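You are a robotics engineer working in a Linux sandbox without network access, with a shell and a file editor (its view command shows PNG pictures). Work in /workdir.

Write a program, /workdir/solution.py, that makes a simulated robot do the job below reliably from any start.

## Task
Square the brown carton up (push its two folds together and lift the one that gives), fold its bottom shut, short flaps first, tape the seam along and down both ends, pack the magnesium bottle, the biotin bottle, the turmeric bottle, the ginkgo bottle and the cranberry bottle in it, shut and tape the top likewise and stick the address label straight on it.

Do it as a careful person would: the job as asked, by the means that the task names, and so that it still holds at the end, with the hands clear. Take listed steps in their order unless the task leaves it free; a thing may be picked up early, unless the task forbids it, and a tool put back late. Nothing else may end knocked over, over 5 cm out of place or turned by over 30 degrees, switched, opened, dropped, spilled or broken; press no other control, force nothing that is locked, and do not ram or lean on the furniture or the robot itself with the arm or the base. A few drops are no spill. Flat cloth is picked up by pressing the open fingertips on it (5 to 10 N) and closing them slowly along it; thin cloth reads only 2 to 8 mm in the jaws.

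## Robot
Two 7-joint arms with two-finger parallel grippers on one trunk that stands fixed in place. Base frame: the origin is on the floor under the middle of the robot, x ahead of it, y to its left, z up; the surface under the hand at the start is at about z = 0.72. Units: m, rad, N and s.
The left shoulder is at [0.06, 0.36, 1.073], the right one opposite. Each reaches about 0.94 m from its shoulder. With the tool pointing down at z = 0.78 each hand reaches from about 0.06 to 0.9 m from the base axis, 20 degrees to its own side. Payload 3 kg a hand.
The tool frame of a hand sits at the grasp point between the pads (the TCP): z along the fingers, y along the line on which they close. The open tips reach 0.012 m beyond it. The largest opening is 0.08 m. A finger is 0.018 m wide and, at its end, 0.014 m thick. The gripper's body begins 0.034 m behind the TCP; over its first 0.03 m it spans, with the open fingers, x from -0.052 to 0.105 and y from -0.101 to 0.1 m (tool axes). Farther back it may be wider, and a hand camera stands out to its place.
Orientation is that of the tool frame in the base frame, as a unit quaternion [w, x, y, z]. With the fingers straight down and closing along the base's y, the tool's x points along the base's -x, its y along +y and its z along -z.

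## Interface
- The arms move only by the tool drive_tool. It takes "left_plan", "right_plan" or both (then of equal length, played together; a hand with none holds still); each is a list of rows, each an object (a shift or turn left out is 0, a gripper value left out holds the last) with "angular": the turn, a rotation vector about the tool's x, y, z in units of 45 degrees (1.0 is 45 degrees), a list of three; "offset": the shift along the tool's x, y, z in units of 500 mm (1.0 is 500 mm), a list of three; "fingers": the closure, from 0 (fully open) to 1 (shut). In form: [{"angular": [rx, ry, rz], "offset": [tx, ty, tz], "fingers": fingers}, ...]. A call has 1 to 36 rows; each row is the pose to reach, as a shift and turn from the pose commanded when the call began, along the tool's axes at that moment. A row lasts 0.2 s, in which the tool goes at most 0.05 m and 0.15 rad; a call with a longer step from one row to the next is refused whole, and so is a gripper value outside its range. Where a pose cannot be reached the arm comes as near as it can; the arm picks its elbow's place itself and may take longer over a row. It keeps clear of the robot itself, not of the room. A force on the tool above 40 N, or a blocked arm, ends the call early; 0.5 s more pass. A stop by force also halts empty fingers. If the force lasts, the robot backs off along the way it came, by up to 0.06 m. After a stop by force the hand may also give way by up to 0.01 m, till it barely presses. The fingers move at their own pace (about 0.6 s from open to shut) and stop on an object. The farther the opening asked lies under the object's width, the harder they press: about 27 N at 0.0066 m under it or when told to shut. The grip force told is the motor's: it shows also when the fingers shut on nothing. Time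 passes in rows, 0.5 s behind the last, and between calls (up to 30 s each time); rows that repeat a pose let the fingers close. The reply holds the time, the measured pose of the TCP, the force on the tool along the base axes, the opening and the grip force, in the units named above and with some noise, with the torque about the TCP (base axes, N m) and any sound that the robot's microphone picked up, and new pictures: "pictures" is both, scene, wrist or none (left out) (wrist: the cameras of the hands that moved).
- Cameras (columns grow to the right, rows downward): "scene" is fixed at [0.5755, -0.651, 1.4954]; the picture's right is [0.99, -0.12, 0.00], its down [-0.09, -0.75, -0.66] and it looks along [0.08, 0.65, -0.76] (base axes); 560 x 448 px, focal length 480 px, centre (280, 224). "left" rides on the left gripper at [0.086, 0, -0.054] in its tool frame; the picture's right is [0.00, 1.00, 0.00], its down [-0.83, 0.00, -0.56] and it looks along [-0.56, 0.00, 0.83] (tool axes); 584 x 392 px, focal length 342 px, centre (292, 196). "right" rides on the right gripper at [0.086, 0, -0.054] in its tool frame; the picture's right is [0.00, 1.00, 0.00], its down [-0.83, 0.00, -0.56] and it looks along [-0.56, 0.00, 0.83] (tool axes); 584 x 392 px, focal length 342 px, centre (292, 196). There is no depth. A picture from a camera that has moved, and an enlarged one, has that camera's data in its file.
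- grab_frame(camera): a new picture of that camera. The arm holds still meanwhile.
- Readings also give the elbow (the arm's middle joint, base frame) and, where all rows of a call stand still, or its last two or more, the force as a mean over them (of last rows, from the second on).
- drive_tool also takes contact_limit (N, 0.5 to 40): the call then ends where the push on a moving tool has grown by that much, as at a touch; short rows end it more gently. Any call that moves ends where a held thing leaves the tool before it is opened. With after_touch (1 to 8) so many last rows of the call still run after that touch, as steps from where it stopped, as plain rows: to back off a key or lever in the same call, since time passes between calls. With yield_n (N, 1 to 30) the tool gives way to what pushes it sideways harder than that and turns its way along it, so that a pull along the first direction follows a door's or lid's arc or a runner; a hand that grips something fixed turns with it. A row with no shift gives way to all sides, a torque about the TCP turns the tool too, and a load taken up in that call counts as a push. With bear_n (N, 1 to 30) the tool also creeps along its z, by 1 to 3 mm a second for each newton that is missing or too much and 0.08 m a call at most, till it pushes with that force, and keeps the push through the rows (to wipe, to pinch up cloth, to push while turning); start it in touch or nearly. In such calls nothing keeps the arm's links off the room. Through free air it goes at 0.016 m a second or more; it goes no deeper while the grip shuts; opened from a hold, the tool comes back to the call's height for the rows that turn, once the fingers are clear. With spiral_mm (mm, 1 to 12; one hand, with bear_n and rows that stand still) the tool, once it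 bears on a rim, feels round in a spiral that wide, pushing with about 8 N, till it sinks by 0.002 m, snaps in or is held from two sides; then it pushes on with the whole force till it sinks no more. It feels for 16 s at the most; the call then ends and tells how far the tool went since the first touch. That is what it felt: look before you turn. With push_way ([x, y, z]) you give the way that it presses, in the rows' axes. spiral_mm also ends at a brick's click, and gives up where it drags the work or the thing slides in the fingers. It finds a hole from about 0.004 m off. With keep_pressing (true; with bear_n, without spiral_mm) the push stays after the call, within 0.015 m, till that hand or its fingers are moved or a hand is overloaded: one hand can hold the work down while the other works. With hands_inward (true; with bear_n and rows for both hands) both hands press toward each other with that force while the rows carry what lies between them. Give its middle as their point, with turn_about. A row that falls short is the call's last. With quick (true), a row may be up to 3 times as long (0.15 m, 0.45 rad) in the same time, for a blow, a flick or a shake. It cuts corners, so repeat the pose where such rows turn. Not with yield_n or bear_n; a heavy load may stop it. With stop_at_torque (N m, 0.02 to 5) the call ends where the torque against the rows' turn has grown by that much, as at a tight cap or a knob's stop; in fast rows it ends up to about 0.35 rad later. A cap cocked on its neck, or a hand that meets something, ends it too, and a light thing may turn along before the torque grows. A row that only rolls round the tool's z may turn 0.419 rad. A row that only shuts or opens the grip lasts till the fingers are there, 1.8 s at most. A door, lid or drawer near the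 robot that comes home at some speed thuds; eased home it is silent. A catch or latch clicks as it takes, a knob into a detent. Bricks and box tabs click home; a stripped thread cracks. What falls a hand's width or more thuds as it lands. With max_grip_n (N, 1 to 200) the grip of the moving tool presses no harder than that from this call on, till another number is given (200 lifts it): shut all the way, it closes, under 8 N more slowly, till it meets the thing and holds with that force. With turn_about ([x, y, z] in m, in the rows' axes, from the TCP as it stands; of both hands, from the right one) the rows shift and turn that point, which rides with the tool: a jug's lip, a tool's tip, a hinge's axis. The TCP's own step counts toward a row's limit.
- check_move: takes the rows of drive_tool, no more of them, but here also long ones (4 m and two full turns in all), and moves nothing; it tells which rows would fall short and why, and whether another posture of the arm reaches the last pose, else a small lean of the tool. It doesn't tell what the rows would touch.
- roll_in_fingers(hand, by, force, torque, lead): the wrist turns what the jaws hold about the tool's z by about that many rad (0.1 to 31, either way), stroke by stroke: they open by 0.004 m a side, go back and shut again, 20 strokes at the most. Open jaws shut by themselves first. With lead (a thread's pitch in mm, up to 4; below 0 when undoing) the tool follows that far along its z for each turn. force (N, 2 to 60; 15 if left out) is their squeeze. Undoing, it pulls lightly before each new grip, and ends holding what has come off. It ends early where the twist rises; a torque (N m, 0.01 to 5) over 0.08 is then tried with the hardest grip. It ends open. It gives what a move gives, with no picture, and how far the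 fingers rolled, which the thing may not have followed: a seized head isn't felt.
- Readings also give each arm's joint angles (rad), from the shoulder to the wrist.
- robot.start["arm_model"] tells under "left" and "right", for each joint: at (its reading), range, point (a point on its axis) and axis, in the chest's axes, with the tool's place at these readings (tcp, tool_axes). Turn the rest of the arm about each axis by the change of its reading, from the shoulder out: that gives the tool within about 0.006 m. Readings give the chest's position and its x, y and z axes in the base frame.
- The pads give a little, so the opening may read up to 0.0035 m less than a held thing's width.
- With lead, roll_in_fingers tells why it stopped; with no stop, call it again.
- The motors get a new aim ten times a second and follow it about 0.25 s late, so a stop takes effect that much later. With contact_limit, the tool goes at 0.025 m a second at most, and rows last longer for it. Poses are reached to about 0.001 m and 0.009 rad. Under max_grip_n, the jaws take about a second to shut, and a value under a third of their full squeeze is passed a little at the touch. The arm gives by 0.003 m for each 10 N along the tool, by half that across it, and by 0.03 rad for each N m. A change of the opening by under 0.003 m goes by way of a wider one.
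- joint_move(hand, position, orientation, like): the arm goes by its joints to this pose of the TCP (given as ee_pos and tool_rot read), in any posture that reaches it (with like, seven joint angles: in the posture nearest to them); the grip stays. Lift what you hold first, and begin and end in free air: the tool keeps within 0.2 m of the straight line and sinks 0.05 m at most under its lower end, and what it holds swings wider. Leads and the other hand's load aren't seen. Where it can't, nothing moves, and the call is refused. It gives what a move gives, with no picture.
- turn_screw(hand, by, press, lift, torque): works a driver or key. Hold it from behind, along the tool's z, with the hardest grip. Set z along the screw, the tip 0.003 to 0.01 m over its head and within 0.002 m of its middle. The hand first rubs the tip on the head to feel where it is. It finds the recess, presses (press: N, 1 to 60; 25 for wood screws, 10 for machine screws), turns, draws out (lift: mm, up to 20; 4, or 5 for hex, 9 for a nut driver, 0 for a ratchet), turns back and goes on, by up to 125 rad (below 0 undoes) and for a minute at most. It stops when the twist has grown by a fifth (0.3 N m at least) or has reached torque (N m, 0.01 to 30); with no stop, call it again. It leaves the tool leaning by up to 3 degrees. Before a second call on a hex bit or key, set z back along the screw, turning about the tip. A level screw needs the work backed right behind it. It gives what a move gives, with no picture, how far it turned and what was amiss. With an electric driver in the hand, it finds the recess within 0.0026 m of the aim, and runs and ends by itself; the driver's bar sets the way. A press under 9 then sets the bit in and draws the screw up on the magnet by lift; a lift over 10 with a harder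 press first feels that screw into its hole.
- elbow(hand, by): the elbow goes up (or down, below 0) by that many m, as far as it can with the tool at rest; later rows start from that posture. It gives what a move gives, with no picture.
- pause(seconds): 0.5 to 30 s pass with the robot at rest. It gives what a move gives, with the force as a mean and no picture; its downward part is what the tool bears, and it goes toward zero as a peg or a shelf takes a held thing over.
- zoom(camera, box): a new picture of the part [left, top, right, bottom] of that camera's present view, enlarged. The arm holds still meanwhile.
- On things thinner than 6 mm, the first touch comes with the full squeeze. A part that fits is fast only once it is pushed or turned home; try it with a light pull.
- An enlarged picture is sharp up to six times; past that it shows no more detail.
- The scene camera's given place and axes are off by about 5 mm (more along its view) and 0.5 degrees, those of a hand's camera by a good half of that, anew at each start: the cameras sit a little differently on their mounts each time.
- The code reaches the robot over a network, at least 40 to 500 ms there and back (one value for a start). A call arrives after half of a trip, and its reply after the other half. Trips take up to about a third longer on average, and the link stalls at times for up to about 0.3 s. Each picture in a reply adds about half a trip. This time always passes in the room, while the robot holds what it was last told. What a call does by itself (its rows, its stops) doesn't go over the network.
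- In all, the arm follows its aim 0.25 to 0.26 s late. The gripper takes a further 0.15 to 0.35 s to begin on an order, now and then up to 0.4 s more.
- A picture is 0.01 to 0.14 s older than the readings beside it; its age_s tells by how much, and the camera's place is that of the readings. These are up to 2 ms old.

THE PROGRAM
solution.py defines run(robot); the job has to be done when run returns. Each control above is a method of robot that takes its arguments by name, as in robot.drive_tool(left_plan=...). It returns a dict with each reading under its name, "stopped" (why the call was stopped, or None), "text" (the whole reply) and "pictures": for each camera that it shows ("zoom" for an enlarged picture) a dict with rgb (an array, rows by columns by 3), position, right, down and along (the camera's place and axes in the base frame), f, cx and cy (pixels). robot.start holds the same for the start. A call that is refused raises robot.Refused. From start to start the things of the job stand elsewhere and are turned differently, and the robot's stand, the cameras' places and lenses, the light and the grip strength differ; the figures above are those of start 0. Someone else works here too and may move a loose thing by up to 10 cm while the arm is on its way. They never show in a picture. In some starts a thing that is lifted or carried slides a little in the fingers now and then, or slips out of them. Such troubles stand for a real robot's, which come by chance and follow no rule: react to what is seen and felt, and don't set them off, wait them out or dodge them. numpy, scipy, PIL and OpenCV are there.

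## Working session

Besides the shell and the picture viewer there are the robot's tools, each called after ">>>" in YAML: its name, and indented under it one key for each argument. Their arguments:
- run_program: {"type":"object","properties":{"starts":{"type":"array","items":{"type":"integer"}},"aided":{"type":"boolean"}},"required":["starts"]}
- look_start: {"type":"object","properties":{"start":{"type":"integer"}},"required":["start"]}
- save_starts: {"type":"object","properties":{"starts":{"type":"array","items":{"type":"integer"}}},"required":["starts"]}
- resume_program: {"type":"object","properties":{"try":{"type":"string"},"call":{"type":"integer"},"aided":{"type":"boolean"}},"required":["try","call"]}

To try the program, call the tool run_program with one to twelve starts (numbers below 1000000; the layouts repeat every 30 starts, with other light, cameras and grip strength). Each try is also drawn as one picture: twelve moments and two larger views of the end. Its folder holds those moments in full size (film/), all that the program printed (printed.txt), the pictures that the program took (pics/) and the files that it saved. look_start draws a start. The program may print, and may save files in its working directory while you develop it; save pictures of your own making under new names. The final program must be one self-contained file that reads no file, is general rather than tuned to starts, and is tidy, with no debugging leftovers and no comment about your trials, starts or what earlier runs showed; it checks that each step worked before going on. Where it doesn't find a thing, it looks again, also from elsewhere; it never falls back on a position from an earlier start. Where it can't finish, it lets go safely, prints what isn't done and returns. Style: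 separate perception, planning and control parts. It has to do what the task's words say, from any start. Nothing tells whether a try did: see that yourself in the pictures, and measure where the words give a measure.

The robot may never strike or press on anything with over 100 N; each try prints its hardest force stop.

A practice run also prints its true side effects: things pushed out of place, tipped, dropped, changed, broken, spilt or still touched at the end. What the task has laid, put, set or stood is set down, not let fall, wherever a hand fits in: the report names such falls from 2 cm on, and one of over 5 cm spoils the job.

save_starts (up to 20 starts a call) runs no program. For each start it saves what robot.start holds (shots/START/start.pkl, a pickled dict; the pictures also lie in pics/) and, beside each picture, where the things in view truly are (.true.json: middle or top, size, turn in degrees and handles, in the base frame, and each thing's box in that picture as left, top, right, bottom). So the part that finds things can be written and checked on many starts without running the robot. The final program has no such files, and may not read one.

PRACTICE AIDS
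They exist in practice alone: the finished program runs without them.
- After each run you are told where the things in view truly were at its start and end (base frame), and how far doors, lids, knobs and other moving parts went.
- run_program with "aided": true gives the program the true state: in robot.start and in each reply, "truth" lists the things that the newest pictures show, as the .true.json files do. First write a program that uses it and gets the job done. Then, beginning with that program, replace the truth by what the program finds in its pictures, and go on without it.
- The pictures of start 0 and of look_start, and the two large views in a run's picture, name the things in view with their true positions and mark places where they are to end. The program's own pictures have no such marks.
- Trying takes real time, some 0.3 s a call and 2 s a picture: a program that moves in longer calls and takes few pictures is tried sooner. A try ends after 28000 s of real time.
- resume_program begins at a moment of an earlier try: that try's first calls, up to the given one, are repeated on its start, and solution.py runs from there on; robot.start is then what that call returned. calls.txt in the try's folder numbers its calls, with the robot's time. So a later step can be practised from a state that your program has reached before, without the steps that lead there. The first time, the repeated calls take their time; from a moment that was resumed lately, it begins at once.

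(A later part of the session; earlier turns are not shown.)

```bash
cd /workdir; cat dev/src/00_base.py dev/src/10_things.py
```

```text
"""Set up a flat carton, tape its bottom, pack five bottles, tape its top and label it.

The parts: geometry, the things of the job, perception (pictures to places), planning (places to
paths of the hands), control (paths to calls of the robot) and the job, which runs and checks each step.
Lengths are in metres and angles in degrees; places are in the base frame unless said otherwise.
"""
from collections import Counter
from typing import NamedTuple, Optional

import cv2
import numpy as np
from scipy.spatial.transform import Rotation

# ======================================================================================== geometry

X, Y, Z = np.eye(3)
HANDS = ("left", "right")
SIDE = {"left": 1, "right": -1}


def vec(*values):
    return np.array(values, float)


def unit(v):
    return np.asarray(v, float) / np.linalg.norm(v)


def cos(degrees):
    return np.cos(np.radians(degrees))


def sin(degrees):
    return np.sin(np.radians(degrees))


def wrap(degrees, period=360):
    """The same angle, brought as near to zero as its period allows."""
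    return (degrees + period / 2) % period - period / 2


def turn(axis, degrees):
    return Rotation.from_rotvec(unit(axis) * np.radians(degrees)).as_matrix()


def rotation_between(start, end):
    """The rotation vector (rad, in the axes of start) that leads from one orientation to another."""
    return Rotation.from_matrix(start.T @ end).as_rotvec()


def axes(z, x):
    """The orientation with this z axis and its x axis as near to x as can be."""
    z = unit(z)
    x = unit(x - z * (x @ z))
    return np.column_stack([x, np.cross(z, x), z])


class Pose(NamedTuple):
    """A frame; for a hand also the opening of its fingers (None leaves them as they are)."""
    p: np.ndarray
    R: np.ndarray
    gap: Optional[float] = None

    def moved(self, shift):
        return self._replace(p=self.p + shift)

    def opened(self, gap):
        return self._replace(gap=gap)

    def at_height(self, z):
        return self._replace(p=vec(self.p[0], self.p[1], z))

    def point(self, local):
        return self.p + np.asarray(local) @ self.R.T

    def local(self, point):
        return (np.asarray(point) - self.p) @ self.R

    def inverse(self):
        return Pose(-self.p @ self.R, self.R.T)

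    def __matmul__(self, other):
        return Pose(self.point(other.p), self.R @ other.R, other.gap)


def level(x, y, z, yaw):
    return Pose(vec(x, y, z), turn(Z, yaw))


def box(corner, a, b, c):
    """The eight corners of the box spanned by three edges."""
    return np.array([corner + i * a + j * b + k * c for i in (0, 1) for j in (0, 1) for k in (0, 1)])


def block(xs, ys, zs):
    return np.array([(x, y, z) for x in xs for y in ys for z in zs], float)


def drum(x, y, radius, low, high, sides=24):
    """The corners of an upright prism that stands for a cylinder."""
    angles = np.arange(sides) * 360 / sides
    return np.array([(x + radius * cos(a), y + radius * sin(a), z) for z in (low, high) for a in angles])


DOWN = axes(-Z, -X)

# =========================================================================== the things of the job
# A shape is a list of convex solids, each given by its corners; a state is a dict of named numbers.

TABLE = 0.72
LENGTH, WIDTH, WALL, FLAP, CARD = 0.21, 0.15, 0.111, 0.0757, 0.0034
SIDE_WALL, END_WALL = (WIDTH + CARD) / 2, (LENGTH + CARD) / 2
SHORT_DROP, SLOT = 0.004, 0.0035
FLAPS = ("right", "far", "left", "near")
LYING, UPSIDE_DOWN, ON_END, UPRIGHT = "lying", "upside down", "on end", "upright"


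def new_carton(stance, x, y, yaw, corner=90.0, **flaps):
    """The state of the carton. Its flaps are those of the end being worked on: 0 is open, 90 shut."""
    return {"stance": stance, "x": x, "y": y, "yaw": yaw, "corner": corner, **dict.fromkeys(FLAPS, 0.0), **flaps}


def place_of(thing, z=TABLE):
    return level(thing["x"], thing["y"], z, thing.get("yaw", 0.0))


def carton_frame(carton):
    """The middle of the walls: x along the long ones, z toward the flaps being worked on."""
    corner = carton["corner"]
    if carton["stance"] == LYING:
        local = Pose(vec(0, -WIDTH / 2 * cos(corner), CARD + WIDTH / 2 * sin(corner)), axes(-X, -Y))
    elif carton["stance"] == ON_END:
        local = Pose((LENGTH / 2 + CARD) * Z, axes(-X, Z) @ turn(Z, 90 - corner))
    else:
        local = Pose((WALL / 2 + (FLAP if carton["stance"] == UPSIDE_DOWN else CARD / 2)) * Z, np.eye(3))
    return place_of(carton) @ local


def rim_frame(carton):
    """The middle of the hinges of the long flaps."""
    return carton_frame(carton) @ Pose(WALL / 2 * Z, np.eye(3))


def lid_frame(carton):
    """The middle of the outer face of the shut flaps."""
    return rim_frame(carton).moved(CARD / 2 * Z)


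def carton_shape(carton):
    across = WIDTH * vec(cos(carton["corner"]), sin(carton["corner"]), 0)
    start = -(LENGTH * X + across) / 2
    other_end = 0.0 if carton["stance"] in (LYING, UPSIDE_DOWN) else 90.0
    panels = []
    for name, edge in zip(FLAPS, (LENGTH * X, across, -LENGTH * X, -across)):
        along = unit(edge)
        out = vec(along[1], -along[0], 0)
        panels.append(box(start - WALL / 2 * Z, edge, CARD * out, WALL * Z))
        for up, angle in ((Z, carton[name]), (-Z, other_end)):
            hinge = start + SLOT * along + CARD / 2 * out + (WALL / 2 - SHORT_DROP * (name in ("far", "near"))) * up
            face = CARD * (out * cos(angle) + up * sin(angle))
            panels.append(box(hinge - face / 2, edge - 2 * SLOT * along, face, FLAP * (up * cos(angle) - out * sin(angle))))
        start = start + edge
    return list(carton_frame(carton).point(panels))


def standing_at(x, y, floor=TABLE):
    """The state of an upright bottle."""
    return {"stance": UPRIGHT, "x": x, "y": y, "yaw": 0.0, "floor": floor}


class Bottle(NamedTuple):
    name: str
    width: float
    height: float
    cap_width: float
    cap_colour: str
    band_colour: str

    def frame(self, state):
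        """The middle of the bottle's foot, z toward the cap. The place of a lying one is its middle, x toward the cap."""
        if state["stance"] == LYING:
            return place_of(state, state["floor"] + self.width / 2) @ Pose(-self.height / 2 * X, turn(Y, 90))
        return place_of(state, state["floor"])

    def shape(self, state):
        cap = drum(0, 0, self.cap_width / 2, self.height - 0.016, self.height)
        body = drum(0, 0, self.width / 2 - 0.0006, 0.002, self.height - 0.027)
        shoulder = drum(0, 0, 0.4 * self.width, 0.0, self.height - 0.021)
        return [self.frame(state).point(solid) for solid in (cap, np.vstack([body, shoulder]))]

    def coat(self):
        """Points of its surface with their normals, in its frame: on the band, beside the band and on the cap."""
        def side(width, heights):
            around = drum(0, 0, 1, 0, 0, 16)[:16]
            return np.vstack([np.hstack([around * width / 2 + z * Z, around]) for z in heights])

        top = np.hstack([drum(0, 0, 0.35 * self.cap_width, self.height, self.height, 6), np.tile(Z, (12, 1))])
        return (side(self.width, self.height * vec(0.24, 0.35, 0.47, 0.58)), side(self.width, self.height * vec(0.05, 0.14, 0.67, 0.72)),
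                np.vstack([side(self.cap_width, self.height - vec(0.004, 0.011)), top]))


BOTTLES = (Bottle("magnesium", 0.048, 0.088, 0.040, "pale", "blue"),
           Bottle("biotin", 0.042, 0.076, 0.034, "pale", "pink"),
           Bottle("turmeric", 0.048, 0.086, 0.040, "black", "orange"),
           Bottle("ginkgo", 0.045, 0.082, 0.0375, "green", "green"),
           Bottle("cranberry", 0.045, 0.084, 0.0375, "red", "red"))

# The tape gun lies on its side, x from the handle toward the roller.
GUN_HANDLE = block((-0.153, -0.024), (-0.027, -0.007), (0.014, 0.044))
GUN_ROLL, GUN_ROLL_RADIUS, GUN_HUB_RADIUS, GUN_HUB_TOP = vec(0.035, 0.010), 0.055, 0.037, 0.056
GUN_GRIP = Pose(vec(-0.03, -0.017, 0.032), DOWN)


def gun_shape(gun):
    """The red parts of the tape gun."""
    hub = drum(*GUN_ROLL, GUN_HUB_RADIUS, GUN_HUB_TOP - 0.002, GUN_HUB_TOP)
    return [place_of(gun).point(part) for part in (GUN_HANDLE, hub)]


def seat_shift(seat):
    """In the tool's frame: how a held thing has pivoted between the pads and sunk along the fingers."""
    return Pose(vec(0, seat["aside"], seat["sink"]), turn(Y, seat["pivot"]))


# The label's x runs along it, away from the end that stands out over the feeder's peel bar.
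LABEL_LENGTH, LABEL_WIDTH, LABEL_ON_FEEDER = 0.114, 0.076, TABLE + 0.075
FEEDER_YAWS = np.arange(-60, 61, 4)


def label_shape(label):
    sheet = block((-LABEL_LENGTH / 2, LABEL_LENGTH / 2), (-LABEL_WIDTH / 2, LABEL_WIDTH / 2), (0,))
    return [place_of(label, label["z"]).point(sheet)]


def feeder_shape(label):
    return [place_of(label).point(block((-0.04, 0.09), (-0.055, 0.055), (0, LABEL_ON_FEEDER - TABLE)))]


def hand_shape(pose):
    """The fingers and the body of a gripper."""
    parts = [block((-0.032, 0.032), (-0.102, 0.102), (-0.11, -0.036))]
    for side in (1, -1):
        pad = side * (pose.gap / 2 + vec(-0.002, 0.018))
        root = side * (pose.gap / 2 + vec(0.0, 0.05))
        parts.append(np.vstack([block((-0.011, 0.011), pad, (0.014,)), block((-0.016, 0.016), root, (-0.036,))]))
    return [pose.point(part) for part in parts]
```

```bash
cd /workdir; cat dev/src/15_perception.py
```

```text
# ====================================================================================== perception

CELL = 0.004
MAP_X, MAP_Y = np.arange(0.40, 1.08, CELL), np.arange(-0.70, 0.44, CELL)
MAP = np.dstack([*np.meshgrid(MAP_X, MAP_Y, indexing="ij"), np.zeros((len(MAP_X), len(MAP_Y)))])


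def ramp(value, zero, one):
    return np.clip((value - zero) / (one - zero), 0, 1)


# How well a pixel fits a colour, from log(red/green), log(green/blue) and log brightness against the table.
COLOURS = {
    "card": lambda a, b, v: ramp(a + b, .15, .33) * ramp(a + b, 1.35, 1.05) * ramp(b - .5 * a, -.02, .06) * ramp(a, 0, .06),
    "orange": lambda a, b, v: ramp(a + b, .2, .7) * ramp(b - .5 * a, -.02, .06) * ramp(a, 0, .06),
    "red": lambda a, b, v: ramp(a - 1.3 * np.abs(b), .1, .35),
    "green": lambda a, b, v: ramp(-a, .05, .18) * ramp(b, 0, .12),
    "blue": lambda a, b, v: ramp(-a - b, .12, .3) * ramp(-b, .06, .15),
    "pink": lambda a, b, v: ramp(a, .06, .18) * ramp(-b, .01, .08) * ramp(a, .8, .55),
    "grey": lambda a, b, v: ramp(np.hypot(a, b), .18, .1),
    "pale": lambda a, b, v: ramp(np.hypot(a, b), .18, .1) * ramp(v, -1.2, .3),
    "white": lambda a, b, v: ramp(np.hypot(a, b), .3, .18) * ramp(v, -.1, .3),
    "black": lambda a, b, v: ramp(np.hypot(a, b), .22, .12) * ramp(v, -.5, -.9),
}


class Camera:
    """What has been learnt about a hand camera: the table's grey in it, and how it sits on its mount."""
    MOUNT = {"tx": .003, "ty": .003, "tz": .003, "rx": .3, "ry": .3, "rz": .3}

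    def __init__(self, hand):
        self.hand = hand
        self.grey = None
        self.mount = {hand + name: 0.0 for name in self.MOUNT}

    def offset(self, trial):
        values = [trial.get(name, value) for name, value in self.mount.items()]
        return Pose(vec(*values[:3]), Rotation.from_rotvec(values[3:], degrees=True).as_matrix())


class View:
    """A picture with its camera's place; what the grippers hide is left out."""

    def __init__(self, picture, camera, hands):
        self.camera = camera
        self.told = Pose(np.array(picture["position"]), np.column_stack([picture[k] for k in ("right", "down", "along")]))
        self.focal, self.centre = picture["f"], vec(picture["cx"], picture["cy"]) - 0.5
        self.rgb = picture["rgb"].astype(np.float32)
        self.size = self.rgb.shape[:2]
        self.log = np.log(cv2.GaussianBlur(self.rgb, (0, 0), 0.8) + 4)
        self.maps = {}
        parts = [part for hand, pose in hands.items() for part in hand_shape(pose)[hand == camera.hand:]]
        self.clear = 1.0 - self.silhouette(parts)
        if camera.grey is None:
            camera.grey = self._table_grey()

    def _table_grey(self):
        pixels = self.log[self.clear > 0][::7]
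        pixels = pixels[pixels[:, 1] > np.percentile(pixels[:, 1], 35)]
        tint = np.zeros(2)
        for reach in (0.25, 0.12, 0.06):
            chroma = -np.diff(pixels, axis=1)
            near = np.linalg.norm(chroma - tint, axis=1) < reach
            tint = np.median(chroma[near], axis=0)
        return np.median(pixels[near, 1]) + vec(tint[0], 0, -tint[1])

    def colour(self, name):
        if name not in self.maps:
            r, g, b = np.moveaxis(self.log - self.camera.grey, 2, 0)
            self.maps[name] = COLOURS[name](r - g, g - b, (r + g + b) / 3).astype(np.float32)
        return self.maps[name]

    def project(self, points, trial=None):
        local = (self.told @ self.camera.offset(trial or {})).local(points)
        return self.centre + self.focal * local[..., :2] / np.maximum(local[..., 2:], 0.005)

    def silhouette(self, shape, shrink=1):
        mask = np.zeros((self.size[0] // shrink, self.size[1] // shrink), np.uint8)
        pixels = ((self.project(np.vstack(shape)) + 0.5) / shrink - 0.5) * 16
        for corners in np.split(pixels.astype(np.int32), np.cumsum([len(solid) for solid in shape])[:-1]):
            cv2.fillConvexPoly(mask, cv2.convexHull(corners), 1, cv2.LINE_8, 4)
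        return mask.astype(np.float32)

    @staticmethod
    def read(image, pixels):
        """The image's values at a table of pixels; zero beyond its border."""
        pixels = np.asarray(pixels, np.float32)
        return cv2.remap(image, pixels[..., 0], pixels[..., 1], cv2.INTER_LINEAR)

    def outline(self, shape, spacing=4):
        """Points on the shape's silhouette, as weights of its corners, and the outward normals there."""
        corners = self.project(np.vstack(shape))
        weights, normals, first = [], [], 0
        for solid in shape:
            hull = first + cv2.convexHull(corners[first:first + len(solid)].astype(np.float32), returnPoints=False)[:, 0]
            first += len(solid)
            for i, j in zip(hull, np.roll(hull, -1)):
                edge = corners[j] - corners[i]
                count = min(int(np.linalg.norm(edge) / spacing + 0.7), 200)
                for t in (np.arange(count) + 0.5) / max(count, 1):
                    weights.append(np.zeros(len(corners)))
                    weights[-1][[i, j]] = 1 - t, t
                    normals.append(unit((edge[1], -edge[0])))
        weights, normals = np.reshape(weights, (-1, len(corners))), np.reshape(normals, (-1, 2))
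        if not len(weights):
            return weights, normals
        probes = (weights @ corners)[:, None] + normals[:, None] * vec(-5, 1.5, 5)[:, None]
        keep = (self.read(self.clear, probes).min(1) > 0.99) & (self.read(self.silhouette(shape), probes)[:, 1:].max(1) < 0.6)
        return weights[keep], normals[keep]

    def edges(self, pixels, normals, colour, reach):
        """How far along each normal the thing's edge lies, and whether one was found."""
        def profile(image, offsets):
            return self.read(image, pixels[:, None] + normals[:, None] * offsets[..., None])

        offsets = np.arange(-reach - 3, reach + 4.0)
        values = profile(self.colour(colour), offsets)[..., None] if colour else 2.5 * profile(self.log, offsets)
        inside = (values[:, :-6] + values[:, 1:-5] + values[:, 2:-4]) / 3
        outside = (values[:, 4:-2] + values[:, 5:-1] + values[:, 6:]) / 3
        contrast = (inside - outside)[..., 0] if colour else np.linalg.norm(inside - outside, axis=2)
        best = np.argmax(contrast * (1 - 0.5 * (offsets[3:-3] / reach) ** 2), axis=1)
        rough = offsets[3:-3][best]
        rgb = profile(self.rgb, rough[:, None] + np.arange(-2.75, 3, 0.5))
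        inner, outer = rgb[:, :2].mean(1, keepdims=True), rgb[:, -2:].mean(1, keepdims=True)
        share = ((rgb - outer) * (inner - outer)).sum(2) / (((inner - outer) ** 2).sum(2) + 1e-6)
        return rough - 3 + 0.5 * np.clip(share, 0, 1).sum(1), contrast[np.arange(len(best)), best] > 0.35


def fit(shape_of, guess, spread, views, colour, reaches=(10, 6, 4, 3, 3)):
    """Adjust the numbers named in spread, which tells how unsure each is, till the outline lies on the edges seen.

    Gives the state and the share of its outline that the pictures bear out.
    """
    names, sigma = list(spread), vec(*spread.values())
    state, support = dict(guess), 0.0
    for reach in reaches:
        shape = shape_of(state)
        trials = [state] + [{**state, name: state[name] + 0.01 * spread[name]} for name in names]
        corners = [np.vstack(shape_of(trial)) for trial in trials]
        normal, pull = np.eye(len(names)), vec(*(guess[name] - state[name] for name in names)) / sigma
        seen = agreed = 0
        for view in views:
            weights, normals = view.outline(shape)
            if not len(weights):
                continue
            pixels = np.array([view.project(weights @ points, trial) for points, trial in zip(corners, trials)])
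            misfit, found = view.edges(pixels[0], normals, colour, reach)
            slope = ((pixels[1:] - pixels[0]) * normals).sum(2) / 0.01
            trust = 0.25 * found / (1 + (misfit / (0.35 * reach)) ** 2) ** 2
            normal += (slope * trust) @ slope.T
            pull += (slope * trust) @ misfit
            seen += len(weights)
            agreed += np.sum(found & (np.abs(misfit) < 2))
        for name, change in zip(names, np.linalg.solve(normal, pull) * sigma):
            state[name] += change
        support = agreed / max(seen, 20)
    return state, support


def climb(shape_of, guess, steps, views, colour):
    """Adjust the numbers named in steps, coarsely, till the silhouette covers most of the colour and little else."""
    gains = [cv2.resize((view.colour(colour) - 0.5) * view.clear, None, fx=0.25, fy=0.25, interpolation=cv2.INTER_AREA)
             for view in views]

    def score(state):
        shape = shape_of(state)
        return (sum(np.sum(view.silhouette(shape, 4) * gain) for view, gain in zip(views, gains))
                - 3 * sum(abs(state[name] - guess[name]) / step for name, step in steps.items()))

    state, best = guess, score(guess)
    for scale in (1, 0.5, 0.25):
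        for _ in range(12):
            trials = [{**state, name: state[name] + k * scale * step} for name, step in steps.items() for k in (-2, -1, 1, 2)]
            scores = [score(trial) for trial in trials]
            if max(scores) <= best:
                break
            state, best = trials[int(np.argmax(scores))], max(scores)
    return state


def ground_map(views, colour, z, nearer=0.0):
    """How well the pictures show this colour at each place of the level plane at height z; 0.25 where unseen.

    With nearer, each place is looked at so much closer to the camera, on the face of what may stand there.
    """
    places = MAP + z * Z
    total, count = 0.0025, 0.01
    for view in views:
        toward = (view.told.p - places) * (X + Y)
        pixels = view.project(places + nearer * toward / (np.linalg.norm(toward, axis=2, keepdims=True) + 1e-6))
        total = total + view.read(view.colour(colour) * view.clear, pixels)
        count = count + view.read(view.clear, pixels)
    return total / count


def patch(xs, ys, step=0.008):
    """Points that fill a rectangle."""
    return np.array([(x, y) for x in np.linspace(*xs, int(np.ptp(xs) / step) + 1)
                     for y in np.linspace(*ys, int(np.ptp(ys) / step) + 1)])


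def ring(radius, centre=(0, 0), count=12):
    return drum(*centre, radius, 0, 0, count)[:count, :2]


def scan(layers, yaws=(0,)):
    """For each place and turn, how well a pattern fits; a layer is a ground map, points of the pattern and a weight."""
    margin = int(0.32 / CELL)
    scores = np.zeros((len(yaws), len(MAP_X), len(MAP_Y)), np.float32)
    for ground, points, weight in layers:
        padded = np.pad(ground.astype(np.float32), margin) * weight / len(points)
        for score, yaw in zip(scores, yaws):
            for i, j in np.rint(points @ turn(Z, yaw)[:2, :2].T / CELL).astype(int) + margin:
                score += padded[i:i + len(MAP_X), j:j + len(MAP_Y)]
    return scores


def best_place(scores, yaws=(0,)):
    k, i, j = np.unravel_index(np.argmax(scores), scores.shape)
    return {"x": MAP_X[i], "y": MAP_Y[j], "yaw": float(yaws[k])}, scores[k, i, j]


def peaks(scores, yaws, count):
    """The best places that lie well apart."""
    places = []
    for _ in range(count):
        places.append(best_place(scores, yaws)[0])
        scores = scores * (np.hypot(MAP_X[:, None] - places[-1]["x"], MAP_Y - places[-1]["y"]) > 0.027)
    return places


PLACE = {"x": 0.02, "y": 0.02, "yaw": 5.0}


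def find_flat_carton(views):
    card, yaws = ground_map(views, "card", TABLE + 0.008), np.arange(-60, 61, 4)
    around = np.vstack([patch((x, x), (-0.25, 0.1), 0.02) for x in (-0.145, 0.145)]
                       + [patch((-0.12, 0.12), (y, y), 0.02) for y in (-0.27, 0.12)])
    place, _ = best_place(scan([(card, patch((-0.12, 0.12), (-0.245, 0.095), 0.024), 1), (card, around, -0.7)], yaws), yaws)
    carton, support = fit(carton_shape, new_carton(LYING, **place, corner=2.0), PLACE, views, "card")
    return carton if support > 0.5 else None


def calibrate(cameras, carton, views):
    """Learn how the cameras sit on their mounts from the flat carton, seen with the hands turned different ways."""
    state, spread = {**carton, "lift": 0.0}, {**PLACE, "lift": 0.003}
    for hand, camera in cameras.items():
        state.update(camera.mount)
        spread.update({hand + name: sigma for name, sigma in Camera.MOUNT.items()})
    state, _ = fit(lambda trial: [panel + trial["lift"] * Z for panel in carton_shape(trial)],
                   state, spread, views, "card", (8, 6, 4, 3, 3, 3))
    for camera in cameras.values():
        camera.mount = {name: state[name] for name in camera.mount}
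    return {name: state[name] for name in carton}


def find_gun(views):
    hub, handle = (ground_map(views, "red", TABLE + z) for z in (GUN_HUB_TOP, 0.04))
    yaws = np.arange(-180, 180, 5)
    layers = [(hub, np.vstack([ring(0.012, GUN_ROLL, 4), ring(0.03, GUN_ROLL)]), 0.5), (hub, ring(0.046, GUN_ROLL), -0.3),
              (handle, patch((-0.15, -0.035), (-0.018, -0.018)), 0.5)]
    place, score = best_place(scan(layers, yaws), yaws)
    gun, support = fit(gun_shape, place, PLACE, views, "red")
    return gun if score > 0.55 and support > 0.5 else None


def find_gun_seat(view, hand):
    """How the tape gun sits in the fingers, from its handle right under that hand's camera."""
    def shape(seat):
        handle = np.maximum(GUN_HANDLE, vec(-0.115, -1, -1))
        return [(hand @ seat_shift(seat) @ GUN_GRIP.inverse()).point(handle)]

    seat = climb(shape, {"aside": 0.0, "sink": 0.0, "pivot": 0.0}, {"sink": 0.004, "pivot": 4.0}, [view], "red")
    seat, support = fit(shape, seat, {"aside": 0.002, "sink": 0.003, "pivot": 4.0}, [view], "red", (14, 8, 4, 3))
    return seat if support > 0.4 else None


def find_label(views, z, yaws, near=None):
    """The label lying at this height: anywhere, or within a hand's length of a place."""
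    white, grey = ground_map(views, "white", z), ground_map(views, "grey", z)
    half_x, half_y = LABEL_LENGTH / 2, LABEL_WIDTH / 2

    def border(grow):
        xs, ys = (-half_x - grow, half_x + grow), (-half_y - grow, half_y + grow)
        return np.vstack([patch(xs, (y, y)) for y in ys] + [patch((x, x), ys) for x in xs])

    layers = [(white, border(-0.004), 0.7), (grey, border(-0.02), 0.3), (white, border(0.005), -0.8)]
    allowed = np.hypot(MAP_X[:, None] - near["x"], MAP_Y - near["y"]) < 0.11 if near else 1
    place, score = best_place(scan(layers, yaws) * allowed, yaws)
    label, support = fit(label_shape, {**place, "z": z}, PLACE, views, "white", (6, 4, 3, 3))
    return label if score > 0.5 and support > 0.5 else None


def clarity(shape, views, shifts):
    """For each shift of the shape, how clear the edges are on which its outline then lies."""
    contrasts = [np.zeros((len(shifts), 5))]
    for view in views:
        weights, normals = view.outline(shape)
        if len(weights):
            pixels = view.project(weights @ np.vstack(shape) + shifts[:, None])
            step = view.read(view.log, pixels + 1.5 * normals) - view.read(view.log, pixels - 1.5 * normals)
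            contrasts.append(np.tanh(np.linalg.norm(step, axis=2) / 0.25))
    return np.hstack(contrasts).mean(1)


def likeness(bottle, state, views, shifts):
    """For each shift of this state, how like the bottle the pictures look there, by its colours and its outline."""
    frame, shares = bottle.frame(state), []
    for part, colour, unseen in zip(bottle.coat(), (bottle.band_colour, bottle.band_colour, bottle.cap_colour), (0.6, 0.0, 0.4)):
        points, normals = frame.point(part[:, :3]), part[:, 3:] @ frame.R.T
        total, count = 0.5 * unseen, 0.5
        for view in views:
            facing = ramp(normals @ unit(view.told.p - points.mean(0)), 0.25, 0.9)
            pixels = view.project(points + shifts[:, None])
            seen = view.read(view.clear, pixels) * facing
            total, count = total + np.sum(view.read(view.colour(colour), pixels) * seen, 1), count + seen.sum(1)
        shares.append(total / count)
    band, beside, cap = shares
    return clarity(bottle.shape(state), views, shifts) * ramp(band - beside, -0.1, 0.6) * ramp(cap, 0.15, 0.6)


def standing_hopes(views, bottle, floor):
    """How well the colours suit the bottle standing at each place."""
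    radius = bottle.cap_width / 2
    top = ground_map(views, bottle.cap_colour, floor + bottle.height)
    cap = scan([(top, np.vstack([ring(0.3 * radius, count=4), ring(0.7 * radius)]), 1)])
    alone = ramp(scan([(top, ring(1.5 * radius), 1)]), 2.0, 0.0)
    band = scan([(ground_map(views, bottle.band_colour, floor + z, bottle.width / 2), ring(0.007, count=4), 1 / 3)
                 for z in (0.022, 0.032, 0.042)])
    return cap * alone * band


def lying_hopes(views, bottle, floor, yaws):
    """How well the colours along its upper side suit the bottle lying at each place and turn."""
    def part(colour, width, low, high):
        points = patch(bottle.height * vec(low - 0.5, high - 0.5), (-0.012, 0.012), 0.008)
        return scan([(ground_map(views, colour, floor + (bottle.width + 0.9 * width) / 2), points, 1)], yaws)

    band, foot, shoulder = (part(bottle.band_colour, bottle.width, *span) for span in ((0.22, 0.6), (0.1, 0.1), (0.7, 0.7)))
    return np.maximum(band - (foot + shoulder) / 2, 0) * part(bottle.cap_colour, bottle.cap_width, 0.85, 0.96)


def find_bottle(views, bottle, floors, near=None):
    """Colours tell where the bottle may stand or lie; a closer comparison tells at which of these places it does.

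    For each height on which it may rest, floors gives that part of the map.
    """
    yaws, shifts = np.arange(-180, 180, 10), patch((-0.014, 0.014), (-0.014, 0.014), 0.002) @ np.eye(2, 3)
    trials, found = [near] * bool(near), []
    for floor, part in floors.items():
        trials += [standing_at(place["x"], place["y"], floor) for place in peaks(part * standing_hopes(views, bottle, floor), (0,), 5)]
        trials += [{**place, "yaw": wrap(place["yaw"] + turned), "stance": LYING, "floor": floor}
                   for place in peaks(part * lying_hopes(views, bottle, floor, yaws), yaws, 3) for turned in (-15, 0, 15, 165, 180, 195)]
    for trial in trials:
        scores = likeness(bottle, trial, views, shifts)
        dx, dy, _ = shifts[np.argmax(scores)]
        found.append((scores.max(), {**trial, "x": trial["x"] + dx, "y": trial["y"] + dy}))
    score, place = max(found, key=lambda entry: entry[0])
    spread = {"x": 0.005, "y": 0.005, **({"yaw": 8.0} if place["stance"] == LYING else {})}
    place, support = fit(bottle.shape, place, spread, views, None, (4, 3))
    return place if score > 0.3 and support > 0.4 else None


def area_inside(views, bottle, carton, known):
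    """The most that a view shows of a colour of the bottle through the carton's opening, but for the known shapes in it."""
    step, areas = 0.002, []
    xs, ys = np.meshgrid(np.arange(-0.1, 0.1, step), np.arange(-0.07, 0.07, step))
    opening = rim_frame(carton).point(np.dstack([xs, ys, 0 * xs]))
    for view in views:
        unknown = view.clear * (1 - cv2.dilate(view.silhouette(known), np.ones((13, 13))) if known else 1)
        for colour in (bottle.band_colour, bottle.cap_colour):
            shown = view.read((view.colour(colour) - view.colour("card")) * unknown, view.project(opening)) > 0.5
            areas.append(cv2.morphologyEx(shown.astype(np.uint8), cv2.MORPH_OPEN, np.ones((5, 5))).sum() * step ** 2)
    return max(areas)


def find_table_edge(views):
    """The x of the table's front edge, from pictures taken above the table."""
    pale = ground_map(views, "pale", TABLE)[:, np.abs(MAP_Y) < 0.4]
    rise = pale[3:] + pale[2:-1] - pale[1:-2] - pale[:-3]
    return MAP_X[1 + np.argmax(np.clip(rise, -0.3, 0.3).mean(1))] + CELL / 2


def bare_table(views):
    """For each place of the map, how much of the table around it is seen to be bare."""
    return scan([(ground_map(views, "grey", TABLE), np.vstack([ring(0.02), ring(0.05)]), 1)])[0]


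def with_other_flaps(carton):
    """The standing carton with its flaps in the other ways in which they come to rest."""
    ways = ((88, 25, 25), (88, 50, 50), (88, 90, 90), (88, -80, 40), (88, -80, -80), (0, -80, -80), (0, 0, 0))
    return [{**carton, "far": short, "near": short, "left": left, "right": right}
            for short, left, right in ways if carton["stance"] in (UPSIDE_DOWN, UPRIGHT)]


def track_carton(views, guesses):
    """The carton's state, sought from each of the guesses in turn, and how well the pictures bear it out."""
    best, best_support = None, 0.0
    for guess in guesses + with_other_flaps(guesses[-1]):
        steps, spread = {"x": 0.016, "y": 0.016, "yaw": 6.0}, {**PLACE, "corner": 4.0}
        if guess["stance"] == LYING:
            steps["corner"] = 8.0
        elif guess["stance"] != ON_END:
            steps.update(dict.fromkeys(FLAPS, 16.0))
            spread.update(dict.fromkeys(FLAPS, 6.0))
        state, support = fit(carton_shape, climb(carton_shape, guess, steps, views, "card"), spread, views, "card")
        if support > best_support + 0.03:
            best, best_support = state, support
        if best_support > 0.74:
            break
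    if best and max(best["left"], best["right"]) > 35:
        best.update({name: 88.0 for name in ("far", "near") if best[name] > 45})
    return best, best_support


def taped_share(views, points, facing, aside):
    """The share of these points of a face that look unlike the card to both sides, in the best view."""
    shares = [0.0]
    for view in views:
        pixels = view.project(np.array([points, points + aside, points - aside]))
        seen = view.read(view.clear, pixels).min(0) > 0.99
        if unit(view.told.p - points.mean(0)) @ facing > 0.2 and seen.mean() > 0.2:
            colours = view.read(view.log, pixels)[:, seen]
            change = colours[0] - colours[1:]
            unlike, redder = np.linalg.norm(change, axis=2).min(0) > 0.15, (change[..., 0] - change[..., 1]).min(0) > 0.05
            shares.append(np.mean(unlike | redder))
    return max(shares)


def bare_parts_of_seam(views, carton):
    """Which of the seam and its two ends show no tape."""
    rim = rim_frame(carton)
    parts = {"along the seam": (np.insert(patch((-0.1, 0.1), (-0.01, 0.01), 0.01), 2, CARD / 2, axis=1), Z)}
    for name, end in (("down the far end", 1), ("down the near end", -1)):
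        wall = np.insert(patch((-0.01, 0.01), (-0.034, -0.01), 0.005), 0, end * (END_WALL + CARD / 2), axis=1)
        parts[name] = (wall, end * X)
    return [name for name, (points, facing) in parts.items()
            if taped_share(views, rim.point(points), rim.R @ facing, 0.05 * rim.R[:, 1]) < 0.8]
```

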